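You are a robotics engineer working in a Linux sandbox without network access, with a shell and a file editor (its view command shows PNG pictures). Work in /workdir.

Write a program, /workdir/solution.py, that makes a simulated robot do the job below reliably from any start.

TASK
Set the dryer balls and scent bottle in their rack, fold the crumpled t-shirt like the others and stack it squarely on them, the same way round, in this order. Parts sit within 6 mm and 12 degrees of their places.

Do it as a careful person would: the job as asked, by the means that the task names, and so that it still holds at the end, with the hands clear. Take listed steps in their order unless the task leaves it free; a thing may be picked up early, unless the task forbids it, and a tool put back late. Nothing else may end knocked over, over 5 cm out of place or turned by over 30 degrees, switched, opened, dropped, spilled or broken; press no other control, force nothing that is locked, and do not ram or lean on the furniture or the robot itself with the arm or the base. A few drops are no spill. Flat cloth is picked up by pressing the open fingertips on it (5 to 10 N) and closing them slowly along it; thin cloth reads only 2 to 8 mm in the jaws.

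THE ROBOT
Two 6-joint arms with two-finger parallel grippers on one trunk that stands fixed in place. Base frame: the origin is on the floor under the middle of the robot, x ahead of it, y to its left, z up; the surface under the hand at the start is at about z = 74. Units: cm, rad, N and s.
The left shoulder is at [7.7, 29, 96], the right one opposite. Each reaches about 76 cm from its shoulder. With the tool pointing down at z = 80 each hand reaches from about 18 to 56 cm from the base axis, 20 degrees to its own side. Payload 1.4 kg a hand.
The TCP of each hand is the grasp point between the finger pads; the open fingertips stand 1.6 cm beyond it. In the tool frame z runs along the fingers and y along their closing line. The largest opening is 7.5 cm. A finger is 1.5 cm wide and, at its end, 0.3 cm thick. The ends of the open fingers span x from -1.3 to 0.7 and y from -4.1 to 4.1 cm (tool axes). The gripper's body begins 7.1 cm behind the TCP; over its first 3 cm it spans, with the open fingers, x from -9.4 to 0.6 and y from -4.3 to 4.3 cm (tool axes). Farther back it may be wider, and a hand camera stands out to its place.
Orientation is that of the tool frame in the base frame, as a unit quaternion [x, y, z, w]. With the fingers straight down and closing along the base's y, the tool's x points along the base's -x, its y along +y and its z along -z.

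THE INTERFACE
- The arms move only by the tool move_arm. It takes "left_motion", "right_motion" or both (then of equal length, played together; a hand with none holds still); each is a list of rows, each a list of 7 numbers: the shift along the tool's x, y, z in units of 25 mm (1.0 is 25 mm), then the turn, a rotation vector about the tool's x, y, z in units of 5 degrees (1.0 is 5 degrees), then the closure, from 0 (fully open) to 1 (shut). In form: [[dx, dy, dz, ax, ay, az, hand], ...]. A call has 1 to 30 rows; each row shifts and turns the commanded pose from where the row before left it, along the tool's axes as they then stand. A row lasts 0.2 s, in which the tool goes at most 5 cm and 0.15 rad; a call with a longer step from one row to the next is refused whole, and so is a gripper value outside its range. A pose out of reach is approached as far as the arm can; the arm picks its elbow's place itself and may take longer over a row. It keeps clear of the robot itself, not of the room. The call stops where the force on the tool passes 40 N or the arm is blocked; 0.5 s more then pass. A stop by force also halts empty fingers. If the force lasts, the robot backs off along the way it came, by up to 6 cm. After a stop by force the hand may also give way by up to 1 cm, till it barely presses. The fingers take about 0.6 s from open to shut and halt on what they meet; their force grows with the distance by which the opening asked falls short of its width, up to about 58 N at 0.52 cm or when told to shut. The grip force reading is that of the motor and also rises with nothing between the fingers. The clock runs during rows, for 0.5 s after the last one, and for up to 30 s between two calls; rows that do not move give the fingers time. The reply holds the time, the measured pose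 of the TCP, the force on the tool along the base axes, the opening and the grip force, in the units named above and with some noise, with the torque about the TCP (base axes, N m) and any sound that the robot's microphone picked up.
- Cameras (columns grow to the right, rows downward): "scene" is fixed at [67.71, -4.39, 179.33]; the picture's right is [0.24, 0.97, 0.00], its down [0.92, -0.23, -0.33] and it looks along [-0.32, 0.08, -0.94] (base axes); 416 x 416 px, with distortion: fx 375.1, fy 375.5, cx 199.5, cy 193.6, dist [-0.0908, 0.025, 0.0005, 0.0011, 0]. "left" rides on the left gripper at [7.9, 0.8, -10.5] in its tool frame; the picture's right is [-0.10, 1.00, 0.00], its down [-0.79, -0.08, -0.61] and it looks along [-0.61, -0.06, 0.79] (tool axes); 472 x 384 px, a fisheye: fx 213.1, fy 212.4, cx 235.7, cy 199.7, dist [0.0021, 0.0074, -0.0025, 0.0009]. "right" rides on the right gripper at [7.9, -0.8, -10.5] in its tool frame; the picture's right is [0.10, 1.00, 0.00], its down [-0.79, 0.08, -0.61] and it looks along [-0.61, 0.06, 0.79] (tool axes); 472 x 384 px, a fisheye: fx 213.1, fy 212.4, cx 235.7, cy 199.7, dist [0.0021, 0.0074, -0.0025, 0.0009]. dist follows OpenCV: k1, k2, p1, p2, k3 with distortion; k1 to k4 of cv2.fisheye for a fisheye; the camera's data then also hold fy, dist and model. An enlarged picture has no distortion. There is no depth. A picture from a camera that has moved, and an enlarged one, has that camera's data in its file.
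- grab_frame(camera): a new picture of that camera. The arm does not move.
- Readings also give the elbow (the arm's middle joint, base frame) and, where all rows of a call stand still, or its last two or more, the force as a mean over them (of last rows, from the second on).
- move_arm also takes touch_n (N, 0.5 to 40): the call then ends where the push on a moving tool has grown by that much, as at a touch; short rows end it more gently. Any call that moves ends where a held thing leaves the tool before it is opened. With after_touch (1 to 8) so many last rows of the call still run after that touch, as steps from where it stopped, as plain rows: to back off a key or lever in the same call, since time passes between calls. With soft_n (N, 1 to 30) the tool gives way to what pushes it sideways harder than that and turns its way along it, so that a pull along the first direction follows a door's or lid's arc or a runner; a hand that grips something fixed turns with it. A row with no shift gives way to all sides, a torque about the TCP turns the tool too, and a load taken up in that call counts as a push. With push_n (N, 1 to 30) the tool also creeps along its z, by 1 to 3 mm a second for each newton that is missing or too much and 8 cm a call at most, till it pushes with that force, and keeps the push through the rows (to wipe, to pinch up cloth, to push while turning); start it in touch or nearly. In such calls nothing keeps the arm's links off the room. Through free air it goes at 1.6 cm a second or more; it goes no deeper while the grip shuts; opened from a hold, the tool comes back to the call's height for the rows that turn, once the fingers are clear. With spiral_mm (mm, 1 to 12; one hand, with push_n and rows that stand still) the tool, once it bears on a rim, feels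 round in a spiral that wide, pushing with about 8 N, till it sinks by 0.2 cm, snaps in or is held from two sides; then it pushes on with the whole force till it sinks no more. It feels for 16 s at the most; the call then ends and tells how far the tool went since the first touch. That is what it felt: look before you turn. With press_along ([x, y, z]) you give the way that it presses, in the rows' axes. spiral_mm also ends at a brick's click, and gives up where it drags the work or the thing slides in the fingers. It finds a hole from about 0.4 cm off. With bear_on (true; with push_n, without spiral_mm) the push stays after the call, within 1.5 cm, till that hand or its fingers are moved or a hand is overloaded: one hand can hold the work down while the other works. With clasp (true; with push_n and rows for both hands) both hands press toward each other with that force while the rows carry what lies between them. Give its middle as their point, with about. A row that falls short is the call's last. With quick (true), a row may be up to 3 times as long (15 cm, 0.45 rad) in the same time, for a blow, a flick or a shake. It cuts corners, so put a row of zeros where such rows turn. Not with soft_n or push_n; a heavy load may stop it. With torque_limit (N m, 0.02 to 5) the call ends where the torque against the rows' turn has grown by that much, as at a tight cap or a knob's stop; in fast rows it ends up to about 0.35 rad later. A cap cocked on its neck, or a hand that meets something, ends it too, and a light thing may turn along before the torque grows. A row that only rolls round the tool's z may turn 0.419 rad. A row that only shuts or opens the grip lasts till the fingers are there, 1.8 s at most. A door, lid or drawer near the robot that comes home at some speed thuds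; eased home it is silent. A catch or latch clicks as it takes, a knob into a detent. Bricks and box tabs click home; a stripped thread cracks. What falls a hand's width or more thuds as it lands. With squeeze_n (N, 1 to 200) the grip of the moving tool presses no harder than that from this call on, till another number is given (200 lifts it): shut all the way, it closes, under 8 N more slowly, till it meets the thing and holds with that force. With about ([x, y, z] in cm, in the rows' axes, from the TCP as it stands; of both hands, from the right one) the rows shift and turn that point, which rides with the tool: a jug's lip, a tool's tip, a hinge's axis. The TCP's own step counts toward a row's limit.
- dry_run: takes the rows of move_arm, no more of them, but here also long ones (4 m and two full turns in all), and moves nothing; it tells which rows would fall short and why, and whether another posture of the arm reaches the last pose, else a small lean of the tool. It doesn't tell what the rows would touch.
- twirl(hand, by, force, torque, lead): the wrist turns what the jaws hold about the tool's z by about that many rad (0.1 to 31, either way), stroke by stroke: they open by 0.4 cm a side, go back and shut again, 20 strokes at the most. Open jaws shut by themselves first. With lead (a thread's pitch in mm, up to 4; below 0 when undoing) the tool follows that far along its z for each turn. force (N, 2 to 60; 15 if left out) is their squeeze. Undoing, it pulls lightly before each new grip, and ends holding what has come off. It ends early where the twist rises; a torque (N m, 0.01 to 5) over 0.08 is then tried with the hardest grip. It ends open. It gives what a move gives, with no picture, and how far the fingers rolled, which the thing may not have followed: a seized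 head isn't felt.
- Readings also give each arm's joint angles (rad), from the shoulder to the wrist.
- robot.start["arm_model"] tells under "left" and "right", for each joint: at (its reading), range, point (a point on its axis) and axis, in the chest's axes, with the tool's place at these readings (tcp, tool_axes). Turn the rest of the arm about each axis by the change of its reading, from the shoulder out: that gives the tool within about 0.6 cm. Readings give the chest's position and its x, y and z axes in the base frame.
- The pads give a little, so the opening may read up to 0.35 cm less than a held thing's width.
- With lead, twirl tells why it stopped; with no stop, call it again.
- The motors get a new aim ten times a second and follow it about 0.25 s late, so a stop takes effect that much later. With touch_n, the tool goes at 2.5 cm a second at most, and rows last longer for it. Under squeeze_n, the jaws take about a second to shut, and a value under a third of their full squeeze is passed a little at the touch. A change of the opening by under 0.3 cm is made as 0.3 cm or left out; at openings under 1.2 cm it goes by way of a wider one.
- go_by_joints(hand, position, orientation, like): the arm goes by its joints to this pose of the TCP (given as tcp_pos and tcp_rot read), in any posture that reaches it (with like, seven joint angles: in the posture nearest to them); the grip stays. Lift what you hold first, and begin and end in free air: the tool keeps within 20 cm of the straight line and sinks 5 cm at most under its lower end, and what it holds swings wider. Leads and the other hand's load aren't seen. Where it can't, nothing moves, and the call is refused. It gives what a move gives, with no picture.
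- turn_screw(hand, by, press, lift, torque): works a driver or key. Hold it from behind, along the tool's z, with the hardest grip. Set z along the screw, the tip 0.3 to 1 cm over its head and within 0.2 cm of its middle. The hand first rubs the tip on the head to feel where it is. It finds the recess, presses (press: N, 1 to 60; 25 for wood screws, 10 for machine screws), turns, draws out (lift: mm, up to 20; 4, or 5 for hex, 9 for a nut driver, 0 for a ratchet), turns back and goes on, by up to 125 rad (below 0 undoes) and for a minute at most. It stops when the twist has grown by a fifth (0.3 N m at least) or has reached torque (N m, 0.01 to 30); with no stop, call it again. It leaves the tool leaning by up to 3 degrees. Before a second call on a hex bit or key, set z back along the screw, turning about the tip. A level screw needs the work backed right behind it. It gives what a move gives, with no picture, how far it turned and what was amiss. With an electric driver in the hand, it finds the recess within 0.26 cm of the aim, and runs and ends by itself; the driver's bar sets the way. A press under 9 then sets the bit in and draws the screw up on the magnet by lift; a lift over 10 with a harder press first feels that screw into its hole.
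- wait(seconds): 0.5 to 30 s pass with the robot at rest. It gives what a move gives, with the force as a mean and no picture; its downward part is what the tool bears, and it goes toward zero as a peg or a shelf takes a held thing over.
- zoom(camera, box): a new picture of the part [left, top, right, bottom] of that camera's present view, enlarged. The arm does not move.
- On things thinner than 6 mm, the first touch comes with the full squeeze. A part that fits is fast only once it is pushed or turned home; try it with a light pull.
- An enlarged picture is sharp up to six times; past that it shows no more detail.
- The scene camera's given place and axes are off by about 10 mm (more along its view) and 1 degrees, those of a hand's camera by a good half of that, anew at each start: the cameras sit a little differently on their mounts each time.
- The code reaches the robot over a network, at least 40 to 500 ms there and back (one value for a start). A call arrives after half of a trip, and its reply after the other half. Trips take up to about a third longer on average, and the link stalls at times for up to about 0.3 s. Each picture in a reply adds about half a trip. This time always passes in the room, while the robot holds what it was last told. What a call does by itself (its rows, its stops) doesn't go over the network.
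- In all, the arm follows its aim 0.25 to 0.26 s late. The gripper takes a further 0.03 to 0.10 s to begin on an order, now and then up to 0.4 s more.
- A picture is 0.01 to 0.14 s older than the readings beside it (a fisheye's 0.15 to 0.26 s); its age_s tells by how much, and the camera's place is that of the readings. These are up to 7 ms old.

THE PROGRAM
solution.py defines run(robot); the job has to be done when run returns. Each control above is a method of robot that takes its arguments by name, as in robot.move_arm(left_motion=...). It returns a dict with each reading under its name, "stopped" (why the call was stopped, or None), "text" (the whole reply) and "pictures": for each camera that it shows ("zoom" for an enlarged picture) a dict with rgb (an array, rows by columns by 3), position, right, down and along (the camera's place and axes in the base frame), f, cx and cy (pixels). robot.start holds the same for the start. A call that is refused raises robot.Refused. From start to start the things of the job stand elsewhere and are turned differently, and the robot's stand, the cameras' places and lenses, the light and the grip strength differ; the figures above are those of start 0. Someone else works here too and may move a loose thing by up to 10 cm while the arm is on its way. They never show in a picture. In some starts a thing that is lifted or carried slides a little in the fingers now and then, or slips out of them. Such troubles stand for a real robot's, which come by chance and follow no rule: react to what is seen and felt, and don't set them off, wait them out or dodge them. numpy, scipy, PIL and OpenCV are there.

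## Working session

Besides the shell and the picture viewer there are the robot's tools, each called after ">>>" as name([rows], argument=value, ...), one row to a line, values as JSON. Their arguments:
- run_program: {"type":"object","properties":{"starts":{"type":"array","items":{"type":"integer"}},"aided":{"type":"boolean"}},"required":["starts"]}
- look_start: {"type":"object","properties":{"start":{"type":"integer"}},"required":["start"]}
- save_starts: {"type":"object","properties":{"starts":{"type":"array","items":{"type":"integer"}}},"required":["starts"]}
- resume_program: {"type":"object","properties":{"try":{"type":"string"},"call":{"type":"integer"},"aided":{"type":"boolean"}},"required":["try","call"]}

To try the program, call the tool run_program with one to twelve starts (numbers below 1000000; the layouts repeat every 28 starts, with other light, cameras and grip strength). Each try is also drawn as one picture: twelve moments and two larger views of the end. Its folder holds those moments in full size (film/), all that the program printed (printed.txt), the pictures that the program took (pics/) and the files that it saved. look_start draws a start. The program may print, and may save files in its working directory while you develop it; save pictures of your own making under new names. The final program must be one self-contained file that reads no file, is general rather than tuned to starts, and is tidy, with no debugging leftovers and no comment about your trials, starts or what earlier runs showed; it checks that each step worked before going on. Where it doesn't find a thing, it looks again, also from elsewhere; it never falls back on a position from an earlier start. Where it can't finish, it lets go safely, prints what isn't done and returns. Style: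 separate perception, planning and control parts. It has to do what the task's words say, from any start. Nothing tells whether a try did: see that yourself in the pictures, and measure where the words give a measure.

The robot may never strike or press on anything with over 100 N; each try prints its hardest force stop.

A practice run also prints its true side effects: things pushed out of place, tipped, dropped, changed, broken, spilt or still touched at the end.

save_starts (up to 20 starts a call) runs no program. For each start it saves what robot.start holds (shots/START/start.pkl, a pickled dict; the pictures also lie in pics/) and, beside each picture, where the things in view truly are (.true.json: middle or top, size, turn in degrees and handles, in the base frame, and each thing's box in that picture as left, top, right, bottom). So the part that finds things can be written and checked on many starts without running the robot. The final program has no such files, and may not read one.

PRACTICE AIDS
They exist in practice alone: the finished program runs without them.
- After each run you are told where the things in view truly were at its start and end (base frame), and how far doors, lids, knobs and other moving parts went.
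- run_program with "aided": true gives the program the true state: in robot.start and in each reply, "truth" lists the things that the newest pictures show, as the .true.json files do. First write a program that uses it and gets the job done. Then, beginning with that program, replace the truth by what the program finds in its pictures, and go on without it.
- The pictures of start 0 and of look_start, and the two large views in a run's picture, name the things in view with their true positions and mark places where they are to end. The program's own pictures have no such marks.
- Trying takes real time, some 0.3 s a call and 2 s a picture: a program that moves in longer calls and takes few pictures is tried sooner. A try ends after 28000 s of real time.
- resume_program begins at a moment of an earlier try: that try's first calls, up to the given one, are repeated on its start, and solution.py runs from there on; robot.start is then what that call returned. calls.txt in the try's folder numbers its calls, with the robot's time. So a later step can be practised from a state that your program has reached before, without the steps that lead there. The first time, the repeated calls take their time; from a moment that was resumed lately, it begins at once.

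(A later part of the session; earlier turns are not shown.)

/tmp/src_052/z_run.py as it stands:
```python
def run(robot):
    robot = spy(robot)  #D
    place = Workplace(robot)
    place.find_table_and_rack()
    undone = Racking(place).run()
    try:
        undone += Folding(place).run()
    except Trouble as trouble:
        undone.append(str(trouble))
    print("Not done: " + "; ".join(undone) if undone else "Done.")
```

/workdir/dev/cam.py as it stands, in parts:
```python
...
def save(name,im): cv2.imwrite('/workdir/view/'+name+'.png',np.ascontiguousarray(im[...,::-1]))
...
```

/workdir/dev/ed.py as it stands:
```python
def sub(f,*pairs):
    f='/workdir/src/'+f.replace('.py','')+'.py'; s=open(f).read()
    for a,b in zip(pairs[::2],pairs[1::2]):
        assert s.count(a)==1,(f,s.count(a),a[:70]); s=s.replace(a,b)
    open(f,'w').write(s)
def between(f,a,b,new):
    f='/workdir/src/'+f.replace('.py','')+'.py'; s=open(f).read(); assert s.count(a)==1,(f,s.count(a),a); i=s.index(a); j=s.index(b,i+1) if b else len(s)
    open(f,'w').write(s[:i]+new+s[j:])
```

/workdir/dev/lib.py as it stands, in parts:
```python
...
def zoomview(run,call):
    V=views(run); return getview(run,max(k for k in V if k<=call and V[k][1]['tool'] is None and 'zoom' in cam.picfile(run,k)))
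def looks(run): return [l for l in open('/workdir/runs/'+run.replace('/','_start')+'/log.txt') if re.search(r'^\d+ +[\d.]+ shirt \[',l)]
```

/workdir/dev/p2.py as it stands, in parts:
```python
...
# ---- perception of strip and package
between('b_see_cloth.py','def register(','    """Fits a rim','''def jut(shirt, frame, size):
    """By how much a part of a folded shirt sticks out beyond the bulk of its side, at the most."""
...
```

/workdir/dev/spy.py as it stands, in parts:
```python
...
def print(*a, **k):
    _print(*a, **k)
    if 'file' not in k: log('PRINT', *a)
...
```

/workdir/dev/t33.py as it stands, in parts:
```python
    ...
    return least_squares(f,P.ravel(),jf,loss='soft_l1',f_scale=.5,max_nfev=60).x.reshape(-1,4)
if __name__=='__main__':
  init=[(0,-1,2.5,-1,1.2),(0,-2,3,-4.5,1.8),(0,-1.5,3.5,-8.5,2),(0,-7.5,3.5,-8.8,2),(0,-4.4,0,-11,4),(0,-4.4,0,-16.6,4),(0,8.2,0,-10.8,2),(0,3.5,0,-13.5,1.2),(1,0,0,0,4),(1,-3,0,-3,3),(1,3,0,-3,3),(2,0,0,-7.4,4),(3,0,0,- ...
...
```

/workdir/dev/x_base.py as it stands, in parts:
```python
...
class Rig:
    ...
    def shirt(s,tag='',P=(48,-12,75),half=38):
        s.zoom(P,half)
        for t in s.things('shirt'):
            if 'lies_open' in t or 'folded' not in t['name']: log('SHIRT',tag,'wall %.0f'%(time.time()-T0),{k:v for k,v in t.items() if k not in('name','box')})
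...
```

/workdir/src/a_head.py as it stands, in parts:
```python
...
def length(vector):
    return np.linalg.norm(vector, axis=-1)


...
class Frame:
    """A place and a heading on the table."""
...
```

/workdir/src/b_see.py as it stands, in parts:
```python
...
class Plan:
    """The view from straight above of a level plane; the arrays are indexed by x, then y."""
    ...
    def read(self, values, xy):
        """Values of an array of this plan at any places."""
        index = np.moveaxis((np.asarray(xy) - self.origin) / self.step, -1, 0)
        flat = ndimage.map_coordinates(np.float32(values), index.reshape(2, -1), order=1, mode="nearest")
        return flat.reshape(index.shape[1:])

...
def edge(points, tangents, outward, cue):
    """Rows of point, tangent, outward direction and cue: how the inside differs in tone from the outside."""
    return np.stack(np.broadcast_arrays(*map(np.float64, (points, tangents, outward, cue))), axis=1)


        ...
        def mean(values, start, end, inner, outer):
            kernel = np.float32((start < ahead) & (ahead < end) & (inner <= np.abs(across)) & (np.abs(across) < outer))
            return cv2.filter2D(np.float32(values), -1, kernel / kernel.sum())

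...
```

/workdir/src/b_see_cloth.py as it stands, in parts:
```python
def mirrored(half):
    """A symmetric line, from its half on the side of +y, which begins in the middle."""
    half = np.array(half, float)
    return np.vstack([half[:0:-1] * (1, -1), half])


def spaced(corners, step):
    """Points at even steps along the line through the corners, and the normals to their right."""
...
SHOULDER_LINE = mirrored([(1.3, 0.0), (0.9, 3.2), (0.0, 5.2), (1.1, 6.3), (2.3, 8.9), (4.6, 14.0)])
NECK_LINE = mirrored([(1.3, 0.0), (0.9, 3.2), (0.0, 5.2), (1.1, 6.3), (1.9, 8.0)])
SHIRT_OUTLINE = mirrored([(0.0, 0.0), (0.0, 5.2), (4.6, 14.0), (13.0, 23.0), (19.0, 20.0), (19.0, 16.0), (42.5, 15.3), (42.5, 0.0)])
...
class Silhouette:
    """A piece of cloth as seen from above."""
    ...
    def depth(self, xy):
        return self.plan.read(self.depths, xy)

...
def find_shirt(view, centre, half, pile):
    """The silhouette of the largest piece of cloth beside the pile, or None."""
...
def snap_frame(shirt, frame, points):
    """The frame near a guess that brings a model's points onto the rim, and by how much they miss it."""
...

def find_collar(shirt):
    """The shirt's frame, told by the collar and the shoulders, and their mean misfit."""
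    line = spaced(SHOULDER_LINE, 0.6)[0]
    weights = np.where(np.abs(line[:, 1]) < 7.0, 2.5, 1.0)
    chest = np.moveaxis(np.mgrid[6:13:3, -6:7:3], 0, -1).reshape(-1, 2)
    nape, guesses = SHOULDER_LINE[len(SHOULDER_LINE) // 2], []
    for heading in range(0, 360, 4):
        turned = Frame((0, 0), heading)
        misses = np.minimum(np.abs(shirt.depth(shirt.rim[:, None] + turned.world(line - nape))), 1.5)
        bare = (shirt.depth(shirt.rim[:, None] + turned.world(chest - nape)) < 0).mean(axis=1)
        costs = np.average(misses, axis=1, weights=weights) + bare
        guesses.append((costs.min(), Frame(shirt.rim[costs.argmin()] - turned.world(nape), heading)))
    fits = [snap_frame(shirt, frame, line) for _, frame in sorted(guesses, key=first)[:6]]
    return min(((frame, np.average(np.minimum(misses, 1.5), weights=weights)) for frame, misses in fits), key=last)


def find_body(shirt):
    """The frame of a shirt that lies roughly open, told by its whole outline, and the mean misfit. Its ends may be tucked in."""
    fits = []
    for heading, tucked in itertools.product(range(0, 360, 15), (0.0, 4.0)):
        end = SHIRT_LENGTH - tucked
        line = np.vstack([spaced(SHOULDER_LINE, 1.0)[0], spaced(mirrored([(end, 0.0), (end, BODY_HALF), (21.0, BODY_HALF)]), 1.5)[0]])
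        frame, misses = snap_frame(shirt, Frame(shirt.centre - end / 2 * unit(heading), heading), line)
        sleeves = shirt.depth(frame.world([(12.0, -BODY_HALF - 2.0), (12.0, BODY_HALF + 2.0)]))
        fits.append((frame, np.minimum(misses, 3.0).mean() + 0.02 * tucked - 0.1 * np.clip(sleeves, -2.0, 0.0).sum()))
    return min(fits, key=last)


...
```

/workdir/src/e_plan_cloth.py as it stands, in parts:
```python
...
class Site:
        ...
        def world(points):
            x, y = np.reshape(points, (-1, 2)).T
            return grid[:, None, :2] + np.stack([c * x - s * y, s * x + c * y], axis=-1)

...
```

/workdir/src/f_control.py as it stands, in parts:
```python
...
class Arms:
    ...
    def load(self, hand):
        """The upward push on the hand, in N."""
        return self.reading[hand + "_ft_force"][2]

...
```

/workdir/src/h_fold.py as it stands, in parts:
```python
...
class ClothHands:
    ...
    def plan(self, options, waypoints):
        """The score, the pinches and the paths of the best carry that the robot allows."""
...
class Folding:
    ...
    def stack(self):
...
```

```bash
cd /workdir; cat src/d_plan.py | sed -n 1,150p; cat src/c_eyes.py; cat src/z_run.py
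```

```text
# ----------------------------------------------------------------------------------------------
# Planning
# ----------------------------------------------------------------------------------------------

SAFE_Z = 87.5
EXTRA_LEANS = sorted(range(-56, 104, 2), key=abs)
MOST_TILT = 50
TILTS = sorted(range(-40, MOST_TILT, 4), key=abs)
BALL_HOLD = np.array([-0.3, 0.0, 0.3])
BOTTLE_HOLD, BOTTLE_WAIST, BOTTLE_SLANTS = np.array([-0.3, 0.0, 0.0]), 4.0, (14, 8)
FALLEN_HOLD, FALLEN_WAIST = np.array([-0.3, 0.0, 0.8]), 2.6
FINGER_POINTS = np.array([(-1.1, 1.4), (0.5, 1.4), (0.4, -0.5), (-2.6, -0.5), (0.4, -2.5), (-2.0, -2.5), (-4.5, -2.5),
                          (0.4, -5.0), (-3.2, -5.0), (-7.0, -5.0)])

Grip = namedtuple("Grip", "score pose tilt")


def shifted(pose, shift):
    return Pose(pose.pos + shift, pose.rot)


def raised(pose, height):
    return shifted(pose, (0.0, 0.0, height))


def solve(hand, point, hold, margin=0.06):
    """The pose that brings the tool's point hold to a place, with as little lean as the arm needs, or None."""
    heading = bearing(hand, point)
    for extra in EXTRA_LEANS:
        rot = attitude(heading, extra * unit(heading))
        pose = Pose(point - rot @ hold, rot)
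        if reachable(hand, pose, margin):
            return pose
    return None


def easings(leans, turns, dodges):
    """Ways to make a pose easier, the mildest first: strain, more lean outward, less roll, and a step ahead."""
    return sorted((abs(lean) + 1.5 * turn + 12.0 * abs(dodge), lean, turn, dodge)
                  for lean, turn, dodge in itertools.product(leans, turns, dodges))


def eased(hand, point, yaw, lean, hold, ways):
    """The strains and the poses that bring the tool's point hold to a place, eased in these ways."""
    heading = bearing(hand, point)
    out, rolled = unit(heading), math.copysign(1.0, wrap(yaw - heading))
    for strain, extra, turn, dodge in ways:
        rot = attitude(yaw - rolled * turn, lean + extra * out)
        yield strain, Pose(point + (dodge, 0.0, 0.0) - rot @ hold, rot)


FINE_EASINGS = easings(EXTRA_LEANS, range(0, 25, 3), (0.0, 1.0, 2.5, 4.5))


def blend(hand, start, end, shares, polar=False, margin=0.03):
    """Poses between two poses, turning the way that the wrist can; with polar, on an arc round the arm's axis."""
    (yaw, lean), (end_yaw, end_lean) = yaw_and_lean(start.rot), yaw_and_lean(end.rot)
    heading, end_heading = bearing(hand, start.pos), bearing(hand, end.pos)
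    turn = wrap(end_heading - heading) + wrap(end_yaw - end_heading) - wrap(yaw - heading)
    poses = []
    for share in shares:
        point = start.pos + share * (end.pos - start.pos)
        if polar:
            out = (1 - share) * stretch(hand, start.pos) + share * stretch(hand, end.pos)
            point[:2] = arm_base(hand) + out * unit(heading + share * wrap(end_heading - heading))
        ways = eased(hand, point, yaw + share * turn, lean + share * (end_lean - lean), np.zeros(3), FINE_EASINGS)
        poses.append(next((pose for _, pose in ways if reachable(hand, pose, margin)), None))
        if poses[-1] is None:
            raise Trouble(f"the {hand} arm cannot reach {np.round(point)}")
    return poses


def rows_between(poses):
    """The shifts and turns of move_arm that lead through the poses."""
    return np.array([np.append((b.pos - a.pos) @ a.rot / 2.5, Rotation.from_matrix(a.rot.T @ b.rot).as_rotvec(degrees=True) / 5)
                     for a, b in zip(poses, poses[1:])])


def weave(starts, paths, step, margin=0.03):
    """For each hand its pose at every row; the hands pass the poses of their paths together."""
    tracks = {hand: [starts[hand]] for hand in paths}
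    for ends in zip(*paths.values()):
        count = 1
        while True:
            shares = np.arange(1, count + 1) / count
            legs = {hand: blend(hand, tracks[hand][-1], end, shares, margin=margin) for hand, end in zip(paths, ends)}
            rows = np.vstack([rows_between(tracks[hand][-1:] + leg) for hand, leg in legs.items()])
            excess = max(length(rows[:, :3]).max() * 2.5 / step, length(rows[:, 3:]).max() * 5 / 8.2)
            if excess <= 1:
                break
            count = max(count + 1, int(count * min(excess, 2.0 if count > 1 else 60.0)))
            if count > 90 and margin > -0.02:
                return weave(starts, paths, step, margin - 0.03)
            if count > 90:
                raise Trouble("no smooth way for the arm")
        for hand, leg in legs.items():
            tracks[hand] += leg * bool(excess > 0.001)
    return tracks


def route(hand, start, end, height=SAFE_Z, aside=0.0):
    """A path that rises clear of the things on the table, swings round the arm's axis, so far to its own side, and comes down.

    Close to the robot's stand, the hand first draws away from it."""
    away = np.array([np.clip(23.0 - start.pos[0], 0.0, 4.0) * (start.pos[2] < SAFE_Z - 3.0), 0.0, 0.0])
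    above_start, above_end = (raised(pose, max(0.0, height - pose.pos[2])) for pose in (shifted(start, away), end))
    ends = [shifted(pose, (0.0, aside * SIDE[hand], 0.0)) for pose in (above_start, above_end)]
    swing = blend(hand, *ends, (0.0, 0.25, 0.5, 0.75, 1.0)[int(not aside):], polar=True)
    return [shifted(start, away + 0.2 * (above_start.pos - start.pos - away)), above_start] + swing + [above_end] * bool(aside) + [end]


def least_gap(starts, legs):
    """The least space between the arms while they go from these poses through the legs of paths."""
    poses, gaps = dict(starts), []
    for paths in legs:
        tracks = weave(poses, paths, 4.5)
        for row in zip(*tracks.values()):
            poses.update(zip(tracks, row))
            gaps.append(arm_gap(poses["left"], poses["right"]))
    return min(gaps)


def passage(starts, goals, height=SAFE_Z):
    """The legs of paths that take the hands to their goals clear of each other: together or in turn, straight or round the outside."""
    enough = min(4.0, *(arm_gap(poses["left"], poses["right"]) - 0.3 for poses in (starts, {**starts, **goals})))
    orders = [[tuple(goals)]] + [[(hand,) for hand in order] for order in itertools.permutations(goals) if len(goals) > 1]
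    options = []
    for aside, order in itertools.product((0.0, 7.0), orders):
        try:
            legs = [{hand: route(hand, starts[hand], goals[hand], height, aside) for hand in hands} for hands in order]
            options.append((least_gap(starts, legs), legs))
        except Trouble:
            if not options:
                raise
        if options[-1][0] > enough:
            break
    if len(options) > 1: log('   passage', [round(float(g), 1) for g, _ in options], 'enough %.1f' % enough)  #D
    return max(options, key=first)[1]


def park_pose(hand):
    return Pose(np.array([20.0, 57.0 * SIDE[hand], 96.0]), attitude(60.0 * SIDE[hand]))


def lookout(hand, point, distance=15.0):
    """A pose from which the hand's camera has a free view round a point."""
    for extra in range(0, 30, 3):
        pose = solve(hand, np.array(point), (3.0, 0.0, distance + extra), 0.1)
        if pose is not None and pose.pos[2] > SAFE_Z - 1:
            return pose
class Eyes:
    """Takes the pictures and corrects them for the cameras' errors."""

    def __init__(self, robot, arms):
        self.robot, self.arms = robot, arms
        self.offset = np.zeros(3)
        self.scene_camera = View(robot.start["pictures"]["scene"])
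        self.wood = {name: wood_tone(View(robot.start["pictures"][name])) for name in ("scene", *SIDE)}
        self.mount_errors = {hand: [mount_error(View(robot.start["pictures"][hand]), arms.pose(hand))] for hand in SIDE}

    def _arm_screens(self, hands):
        return [ball for hand in hands for ball in zip(*arm_balls(hand, self.arms.pose(hand)))]

    def _scene_view(self, picture):
        view = View(picture, self.wood["scene"])
        view.position += self.offset
        view.screens = self._arm_screens(SIDE)
        keep(view, self.wood['scene'])  #D
        return view

    def scene(self):
        return self._scene_view(self.robot.grab_frame(camera="scene")["pictures"]["scene"])

    def zoom(self, centre, half):
        """The scene camera's enlarged view of a round patch of the table."""
        rim = at(np.array([unit(a) for a in range(0, 360, 30)]) * half + centre[:2], TABLE_Z + 2) - self.offset
        pixels, most = self.scene_camera.pixels(rim), min(self.scene_camera.lit.shape) - 1
        side = int(min(np.ptp(pixels, axis=0).max(), most))
        left, top = np.clip((pixels.min(axis=0) + pixels.max(axis=0) - side) / 2, 0, most - side).astype(int).tolist()
        return self._scene_view(self.robot.zoom(camera="scene", box=[left, top, left + side, top + side])["pictures"]["zoom"])

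    def hand(self, hand):
        time.sleep(PICTURE_LAG)
        view = View(self.robot.grab_frame(camera=hand)["pictures"][hand], self.wood[hand])
        tool, opening = self.arms.pose(hand), self.arms.opening(hand)
        if opening > 7.4 and len(self.mount_errors[hand]) < 5:
            self.mount_errors[hand].append(mount_error(view, tool))
        view.position += tool.rot @ np.median(self.mount_errors[hand], axis=0)
        view.tool, view.opening, view.screens = tool, opening, self._arm_screens([OTHER[hand]])
        keep(view, self.wood[hand])  #D
        return view


def run(robot):
    robot = spy(robot)  #D
    place, undone = Workplace(robot), []
    for name, stage in (("finding the rack", place.find_table_and_rack), ("racking", Racking(place).run), ("folding", Folding(place).run)):
        try:
            undone += stage() or []
        except (Trouble, robot.Refused) as trouble:
            undone.append(f"{name} ({trouble})")
            place.arms.let_go_gently()
            if place.rack is None:
                break
    place.arms.park()
    print("Not done: " + "; ".join(undone) if undone else "Done.")
```

```bash
cd /workdir; grep -n "class Plan" -A75 src/b_see.py; cat > dev/ds2.py <<'EOF'
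exec(open('/workdir/dev/lib.py').read())
D=[]
for run in ('054','056'):
  for d in sorted(glob.glob(f'/workdir/runs/{run}_start*')):
    r=run+'/'+d.split('start')[1]
    for k,l in enumerate(looks(r)):
        call=int(l.split()[0]); c=np.array(re.search(r'shirt \[(.*?)\]',l)[1].split(),float); area=float(re.search(r'area (\d+)',l)[1])
        if area<600 or 'neck' not in l: continue
        neck=np.array(re.search(r'neck \[(.*?)\]',l)[1].split(),float); tc=np.array(re.search(r'TRUE c \[(.*?)\]',l)[1].split(),float)
        v=zoomview(r,call); s=find_shirt(v,c,33,Frame((50,-99),0))
        if s is None: continue
        if D and D[-1]['r']==r and length(D[-1]['neck']-neck)<.3 and abs(D[-1]['area']-area)<15: continue
        D.append(dict(r=r,k=k,call=call,c=c,area=area,neck=neck,tc=tc,shirt=s))
for r in set(d['r'] for d in D):
    off=np.median([d['c']-d['tc'][:2] for d in D if d['r']==r],axis=0)
    for d in D:
        if d['r']==r: d['off']=off
print(len(D)); pickle.dump([{**d,'shirt':(vars(d['shirt'].plan),d['shirt'].mask)} for d in D],open('/tmp/looks.pkl','wb'))
EOF
cd dev; time python ds2.py; ls -la /tmp/looks.pkl
```

```text
99:class Plan:
100-    """The view from straight above of a level plane; the arrays are indexed by x, then y."""
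101-
102-    def __init__(self, view, centre, half, z, step):
103-        count = np.ceil(np.broadcast_to(half, 2) / step).astype(int)
104-        self.step, self.origin = step, np.asarray(centre, float)[:2] - count * step
105-        self.xy = self.place(np.moveaxis(np.indices(2 * count + 1), 0, -1))
106-        self.seen = view.sees(at(self.xy, z))
107-        self.light, self.warm, self.green = np.moveaxis(view.tone_at(at(self.xy, z)), -1, 0)
108-
109-    def place(self, index):
110-        return self.origin + np.asarray(index) * self.step
111-
112-    def read(self, values, xy):
113-        """Values of an array of this plan at any places."""
114-        index = np.moveaxis((np.asarray(xy) - self.origin) / self.step, -1, 0)
115-        flat = ndimage.map_coordinates(np.float32(values), index.reshape(2, -1), order=1, mode="nearest")
116-        return flat.reshape(index.shape[1:])
117-
118-    def ring_mean(self, values, inner, outer, known=None):
119-        """The mean of the known values in a ring round each cell, and the known share of that ring."""
120-        reach = int(outer / self.step) + 1
121-        radius = self.step * np.hypot(*np.mgrid[-reach:reach + 1, -reach:reach + 1])
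122-        kernel = ramp(radius, outer + self.step / 2, outer - self.step / 2)
123-        if inner > 0:
124-            kernel *= ramp(radius, inner - self.step / 2, inner + self.step / 2)
125-        kernel = np.float32(kernel / kernel.sum())
126-        known = np.float32(self.seen if known is None else known)
127-        share = cv2.filter2D(known, -1, kernel, borderType=cv2.BORDER_CONSTANT)
128-        total = cv2.filter2D(np.float32(values) * known, -1, kernel, borderType=cv2.BORDER_CONSTANT)
129-        return total / np.maximum(share, 1e-3), share
130-
131-    def peaks(self, values, least, apart):
132-        """The places of the local maxima, the highest first."""
133-        found, values = [], values.copy()
134-        while values.max() > least:
135-            found.append(self.place(peak_index(values)))
136-            values[length(self.xy - found[-1]) < apart] = least
137-        return found
138-
139-    def teal(self):
140-        return ramp(self.green, 0.24, 0.48)
141-
142-    def yellow(self):
143-        return ramp(self.warm, 0.3, 0.6) * ramp(self.light, -0.8, -0.55) * ramp(self.green, -0.1, 0.0)
144-
145-    def neutral(self):
146-        return ramp(self.warm, -0.08, -0.24) * ramp(self.green, 0.42, 0.28)
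147-
148-    def white(self):
149-        return self.neutral() * ramp(self.light, -0.45, -0.05)
150-
151-    def wooden(self):
152-        return ramp(np.abs(self.warm), 0.3, 0.15) * ramp(np.abs(self.green), 0.2, 0.1) * ramp(self.light, -0.6, -0.35)
153-
154-
155-def wood_tone(view):
156-    """The tones of the bare table, which fills most of the stretch ahead of the robot."""
157-    plan = Plan(view, (50.0, np.clip(view.position[1], -20, 15)), (17.0, 28.0), TABLE_Z, 1.0)
158-    tone = np.stack([plan.light, plan.warm, plan.green], axis=-1)[plan.seen & (plan.green < 0.15)]
159-    return np.median(tone[tone[:, 1] > np.percentile(tone[:, 1], 25)], axis=0)
160-
161-
162-def mount_error(view, tool):
163-    """How far a hand's camera sits from its given place (tool axes), told by the open fingertips."""
164-    across, down = np.meshgrid(np.arange(-200, 200) / LEVEL_F, np.arange(-100, 220) / LEVEL_F)
165-    rays = np.stack([across, down, np.ones_like(down)], axis=-1) @ LEVEL_AXES
166-    tone = cv2.GaussianBlur(view.tone_at(view.position + rays @ tool.rot.T), (0, 0), 1)
167-    band = tone[200:260].reshape(-1, 3)
168-    tone -= np.median(band[band[:, 0] < np.percentile(band[:, 0], 25)], axis=0)
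169-    background = np.maximum(ramp(tone[..., 0], 0.35, 0.75), ramp(length(tone[..., 1:]), 0.09, 0.32))
170-    wedge = np.zeros((141, 141), np.uint8)
171-    cv2.fillPoly(wedge, [np.array([(-2, 0), (-5, 18), (-4, 60), (-1, 90), (60, 82), (33, 52), (3, 0)]) + 70], 1)
172-    inside = np.float32(wedge - cv2.erode(wedge, np.ones((9, 9), np.uint8)))
173-    outside = np.float32(cv2.dilate(wedge, np.ones((9, 9), np.uint8)) - wedge)
174-    inside[112:], outside[112:] = 0, 0
206
-rw-r--r-- 1 agent agent 434105625 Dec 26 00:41 /tmp/looks.pkl
real	0m47.957s
user	0m44.537s
sys	0m3.330s
```

```bash
cd /workdir/dev; cat > t40.py <<'EOF'
exec(open('/workdir/dev/lib.py').read())
D=pickle.load(open('/tmp/looks.pkl','rb'))
def sil(d):
    p=Plan.__new__(Plan); vars(p).update(d['shirt'][0]); return Silhouette(p,d['shirt'][1])
NOTCH=spaced(mirrored([(1.3,0),(.9,3.2),(0,5.2),(1.1,6.3)]),.4)[0]
def notch_fits(shirt,count=8):
    nape=np.array([1.3,0.]); chest=np.moveaxis(np.mgrid[4:11:3,-6:7:3],0,-1).reshape(-1,2); G=[]
    for heading in range(0,360,5):
        t=Frame((0,0),heading)
        m=np.minimum(np.abs(shirt.depth(shirt.rim[:,None]+t.world(NOTCH-nape))),1.5).mean(axis=1)+(shirt.depth(shirt.rim[:,None]+t.world(chest-nape))<0).mean(axis=1)
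        G+=[(m[i],shirt.rim[i],heading) for i in np.argsort(m)[:12]]
    out=[]
    for c,p,h in sorted(G,key=first):
        if all(length(p-q)>4 for q,_ in out): out.append((p,Frame(p-Frame((0,0),h).world(nape),h)))
        if len(out)==count: break
    return [(lambda f,m:(f,m.mean()))(*snap_frame(shirt,f,NOTCH)) for _,f in out]
if __name__=='__main__' and len(__import__('sys').argv)==1:
    R=[]
    grid=np.moveaxis(np.mgrid[-2:9:.125,-9:9.01:.125],0,-1)
    for i,d in enumerate(D):
        s=sil(d)
        for f,m in notch_fits(s,5):
            e=length(f.world((1.5,0))-d['neck'][:2]-d['off'])
            R.append(dict(i=i,o=f.origin,h=f.heading,m=m,e=e,up=s.face_up,patch=s.plan.read(s.plan.light,f.world(grid)),depth=s.depth(f.world(grid))))
    pickle.dump(R,open('/tmp/notch.pkl','wb'))
    for lo,hi in zip((0,.1,.13,.16,.19,.22,.25),(.1,.13,.16,.19,.22,.25,.3)):
        e=np.array([r['e'] for r in R if lo<=r['m']<hi]); print(lo,hi,(e<3).sum(),(e>=3).sum())
    T=sorted([r for r in R if r['e']<3 and r['m']>.12],key=lambda r:r['m']); Fa=sorted([r for r in R if r['e']>=3],key=lambda r:r['m'])
    ims=[]
    for r in T[::max(1,len(T)//50)][:50]+Fa[:40]:
        p=r['patch']; p=np.uint8(np.clip((p-np.median(p[r['depth']>1]))*300+128,0,255)); im=np.repeat(p[...,None],3,-1); im[r['depth']<0]=(120,90,50)
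        cv2.putText(im,'%.2f %s'%(r['m'],'T' if r['e']<3 else 'F'),(2,11),0,.4,(255,255,0)); ims.append(im)
    cam.save('a',cam.grid(ims,10))
EOF
time python t40.py
```

```text
0 0.1 43 0
0.1 0.13 21 5
0.13 0.16 12 31
0.16 0.19 16 91
0.19 0.22 6 150
0.22 0.25 6 187
0.25 0.3 8 325
real	0m35.918s
user	0m35.360s
sys	0m0.716s
```

View /workdir/view/a.png

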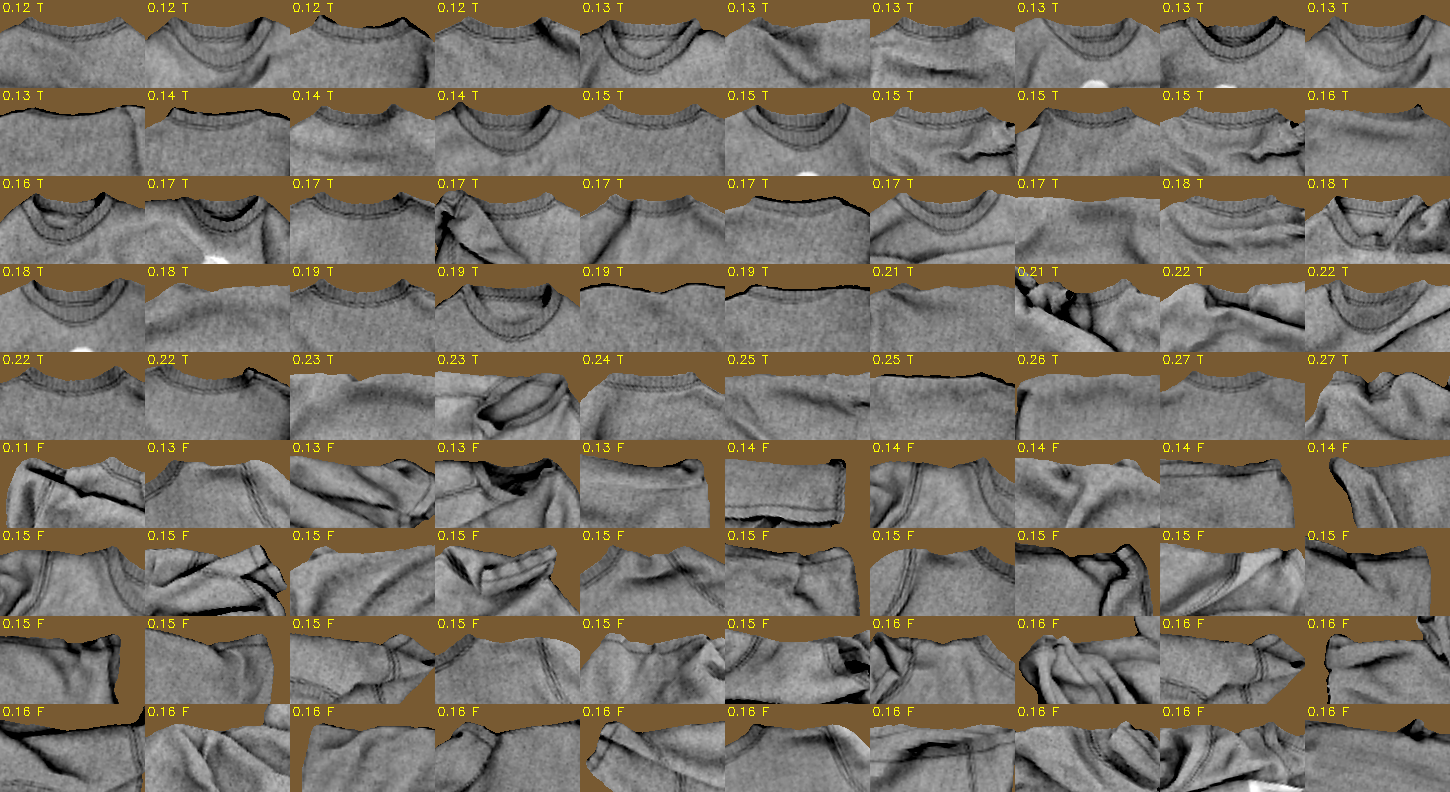

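```bash
cd /workdir/dev; cat > t41.py <<'EOF'
import sys; sys.argv.append('x'); exec(open('/workdir/dev/t40.py').read())
R=[r for r in pickle.load(open('/tmp/notch.pkl','rb')) if r['m']<.3]
S={}
def feats(r):
    if r['i'] not in S: S[r['i']]=sil(D[r['i']])
    s=S[r['i']]; f=Frame(r['o'],r['h'])
    ys=np.arange(-4.5,4.6,.3); xs=np.arange(-1.5,3.5,.05)
    dep=s.depth(f.world(np.stack(np.meshgrid(xs,ys),-1))); edge=xs[(dep>0).argmax(axis=1)]
    deep=np.arange(0.,7,.1); P=np.stack([edge[:,None]+deep,np.repeat(ys[:,None],len(deep),1)],-1)
    L=s.plan.read(s.plan.light,f.world(P)); L=ndimage.uniform_filter1d(L,5,axis=0)
    top=ndimage.grey_closing(L,size=(1,11))-L
    line=np.percentile(top[:,10:23].max(axis=1),35)
    ribd=np.percentile(np.median(L[:,25:70],axis=1)-L[:,5:18].mean(axis=1),35)
    rest=np.percentile(top[:,30:60].max(axis=1),50)
    return line,ribd,rest,edge[10:21].mean()-(edge[:2].mean()+edge[-2:].mean())/2
for r in R: r['f']=feats(r)
pickle.dump(R,open('/tmp/notch2.pkl','wb'))
EOF
python t41.py; cat > t42.py <<'EOF'
import pickle,numpy as np,cam,cv2
R=pickle.load(open('/tmp/notch2.pkl','rb'))
for nm,sel in (('sure',lambda r:r['e']<3 and r['m']<.11 and not r['up']),('sure up',lambda r:r['e']<3 and r['m']<.13 and r['up']),('false',lambda r:r['e']>=3 and r['m']<.2)):
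    F=np.array([r['f'] for r in R if sel(r)]); print(nm,len(F)); print(np.percentile(F,(0,5,25,50,75,95),axis=0).round(3).T)
for r in R: l,rib,rest,c=r['f']; r['s']=r['m']+1.0*max(0,.07-l)+1.0*max(0,min(.07-rib,.1))
R.sort(key=lambda r:r['s'])
for lo,hi in zip((0,.12,.15,.17,.19,.21,.23),(.12,.15,.17,.19,.21,.23,.25)):
    e=np.array([r['e'] for r in R if lo<=r['s']<hi]); print(lo,hi,(e<3).sum(),(e>=3).sum())
ims=[]
for r in [r for r in R if r['s']>.12][:100]:
    p=r['patch']; p=np.uint8(np.clip((p-np.median(p[r['depth']>1]))*300+128,0,255)); im=np.repeat(p[...,None],3,-1); im[r['depth']<0]=(120,90,50)
    cv2.putText(im,'%.2f %s %.1f %d'%(r['s'],'T' if r['e']<3 else 'F',r['f'][3],100*r['f'][2]),(2,11),0,.4,(255,255,0)); ims.append(im)
cam.save('a',cam.grid(ims,10))
EOF
python t42.py
```

```text
sure 45
[[0.051 0.06  0.078 0.087 0.096 0.114]
 [0.047 0.058 0.081 0.1   0.114 0.138]
 [0.018 0.019 0.021 0.024 0.027 0.036]
 [0.52  0.555 0.624 0.725 0.811 0.947]]
sure up 9
[[0.069 0.071 0.09  0.097 0.115 0.129]
 [0.022 0.023 0.027 0.042 0.057 0.076]
 [0.08  0.083 0.093 0.099 0.109 0.124]
 [0.44  0.507 0.672 0.757 0.805 0.859]]
false 168
[[ 0.     0.002  0.012  0.02   0.04   0.095]
 [-0.259 -0.093 -0.037  0.006  0.055  0.141]
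 [ 0.014  0.021  0.028  0.035  0.063  0.137]
 [ 0.238  0.34   0.51   0.632  0.768  1.078]]
0 0.12 53 0
0.12 0.15 13 2
0.15 0.17 10 1
0.17 0.19 7 6
0.19 0.21 3 19
0.21 0.23 2 27
0.23 0.25 4 34
```

View /workdir/view/a.png

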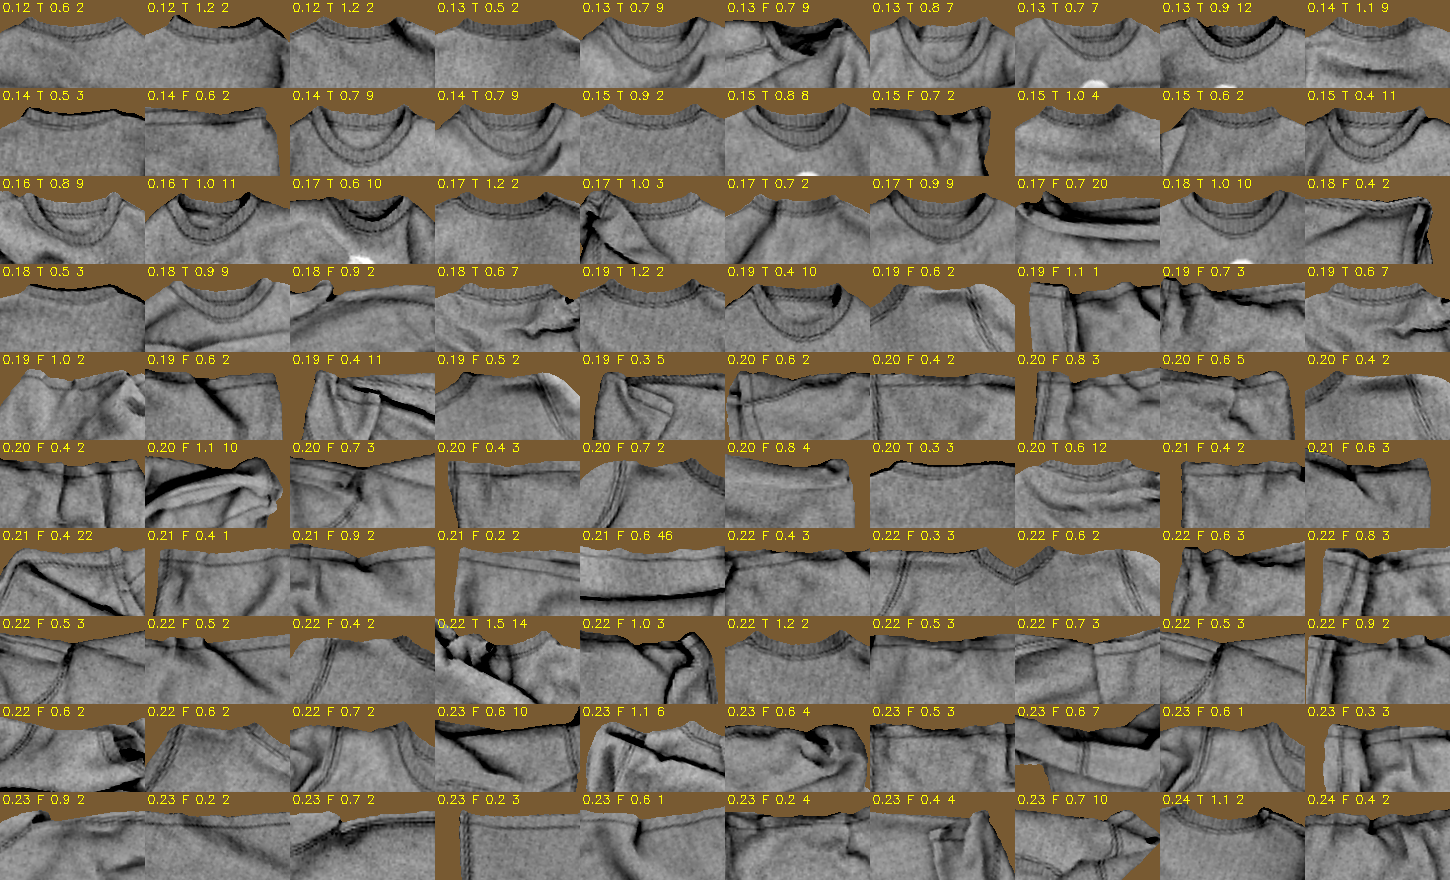

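```bash
cd /workdir/dev; cat > /tmp/e.py <<'EOF'
from ed import *
between('b_see_cloth','def find_collar(shirt):','def find_body(shirt):','''def collar_doubt(shirt, frame):
    """How little the cloth at a notch of the rim looks like a collar: a dark rib with a seam, between two sloping shoulders."""
    across, ahead = np.arange(-4.5, 4.6, 0.3), np.arange(-1.5, 3.5, 0.05)
    edge = ahead[(shirt.depth(frame.world(np.dstack(np.meshgrid(ahead, across)))) > 0).argmax(axis=1)]
    points = np.dstack(np.broadcast_arrays(edge[:, None] + np.arange(0.0, 7.0, 0.1), across[:, None]))
    light = ndimage.uniform_filter1d(shirt.plan.read(shirt.plan.light, frame.world(points)), 5, axis=0)
    seam = (ndimage.grey_closing(light, size=(1, 11)) - light)[:, 10:23].max(axis=1)
    rib = np.median(light[:, 25:], axis=1) - light[:, 5:18].mean(axis=1)
    shoulders = shirt.depth(frame.world([(1.2, -8.5), (1.2, 8.5), (5.0, -8.5), (5.0, 8.5)])) * (1, 1, -1, -1)
    lacks = (0.07, 0.03 if shirt.face_up else 0.06) - np.percentile([seam, rib], 35, axis=1)
    return np.clip(lacks, 0.0, 0.1) @ (1.3, 0.8) + 0.06 * np.clip(shoulders, 0.0, 2.0).sum()


def find_collar(shirt):
    """The shirt's frame as its collar tells it, or None."""
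    line, nape = spaced(NOTCH, 0.4)[0], NOTCH[len(NOTCH) // 2]
    chest = np.moveaxis(np.mgrid[6:13:3, -6:7:3], 0, -1).reshape(-1, 2)
    guesses, fits = [], []
    for heading in range(0, 360, 5):
        turned = Frame((0, 0), heading)
        costs = np.minimum(np.abs(shirt.depth(shirt.rim[:, None] + turned.world(line - nape))), 1.5).mean(axis=1)
        costs += (shirt.depth(shirt.rim[:, None] + turned.world(chest - nape)) < 0).mean(axis=1)
        guesses += [(costs[k], Frame(shirt.rim[k] - turned.world(nape), heading)) for k in np.argsort(costs)[:12]]
    for _, guess in sorted(guesses, key=first):
        if len(fits) < 8 and all(length(guess.origin - frame.origin) > 4.0 for frame, _ in fits):
            frame, misses = min((snap_frame(shirt, guess, line * scale) for scale in NOTCH_SCALES), key=lambda fit: fit[1].mean())
            fits.append((frame, misses.mean() + collar_doubt(shirt, frame)))
    return min(fits, key=last)


''')
sub('b_see_cloth','NECK_LINE = mirrored','NOTCH, NOTCH_SCALES = mirrored([(1.3, 0.0), (0.9, 3.2), (0.0, 5.2), (1.1, 6.3)]), ((1.0, 1.0), (1.45, 0.95), (1.2, 0.88))\nNECK_LINE = mirrored')
EOF
cp /tmp/e.py ./e_tmp.py; python e_tmp.py; cat > t43.py <<'EOF'
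import sys; sys.argv.append('x'); exec(open('/workdir/dev/t40.py').read())
R=[]; grid=np.moveaxis(np.mgrid[-2:9:.125,-9:9.01:.125],0,-1)
for d in D:
    s=sil(d); f,m=find_collar(s); R.append(dict(s=m,e=length(f.world((1.5,0))-d['neck'][:2]-d['off']),patch=s.plan.read(s.plan.light,f.world(grid)),depth=s.depth(f.world(grid)),n=d['r'][1:]+':%d'%d['k']))
R.sort(key=lambda r:r['s'])
for lo,hi in zip((0,.12,.15,.17,.19,.21,.23),(.12,.15,.17,.19,.21,.23,.25)):
    e=np.array([r['e'] for r in R if lo<=r['s']<hi]); print(lo,hi,(e<3).sum(),(e>=3).sum())
ims=[]
for r in [r for r in R if r['s']>.14][:50]:
    p=r['patch']; p=np.uint8(np.clip((p-np.median(p[r['depth']>1]))*300+128,0,255)); im=np.repeat(p[...,None],3,-1); im[r['depth']<0]=(120,90,50)
    cv2.putText(im,'%.2f %s %s'%(r['s'],'T' if r['e']<3 else 'F',r['n']),(2,11),0,.4,(255,255,0)); ims.append(im)
cam.save('a',cam.grid(ims,10))
EOF
time python t43.py
```

```text
0 0.12 58 0
0.12 0.15 11 0
0.15 0.17 3 1
0.17 0.19 8 1
0.19 0.21 7 1
0.21 0.23 2 3
0.23 0.25 1 7
real	0m42.665s
user	0m42.328s
sys	0m0.512s
```

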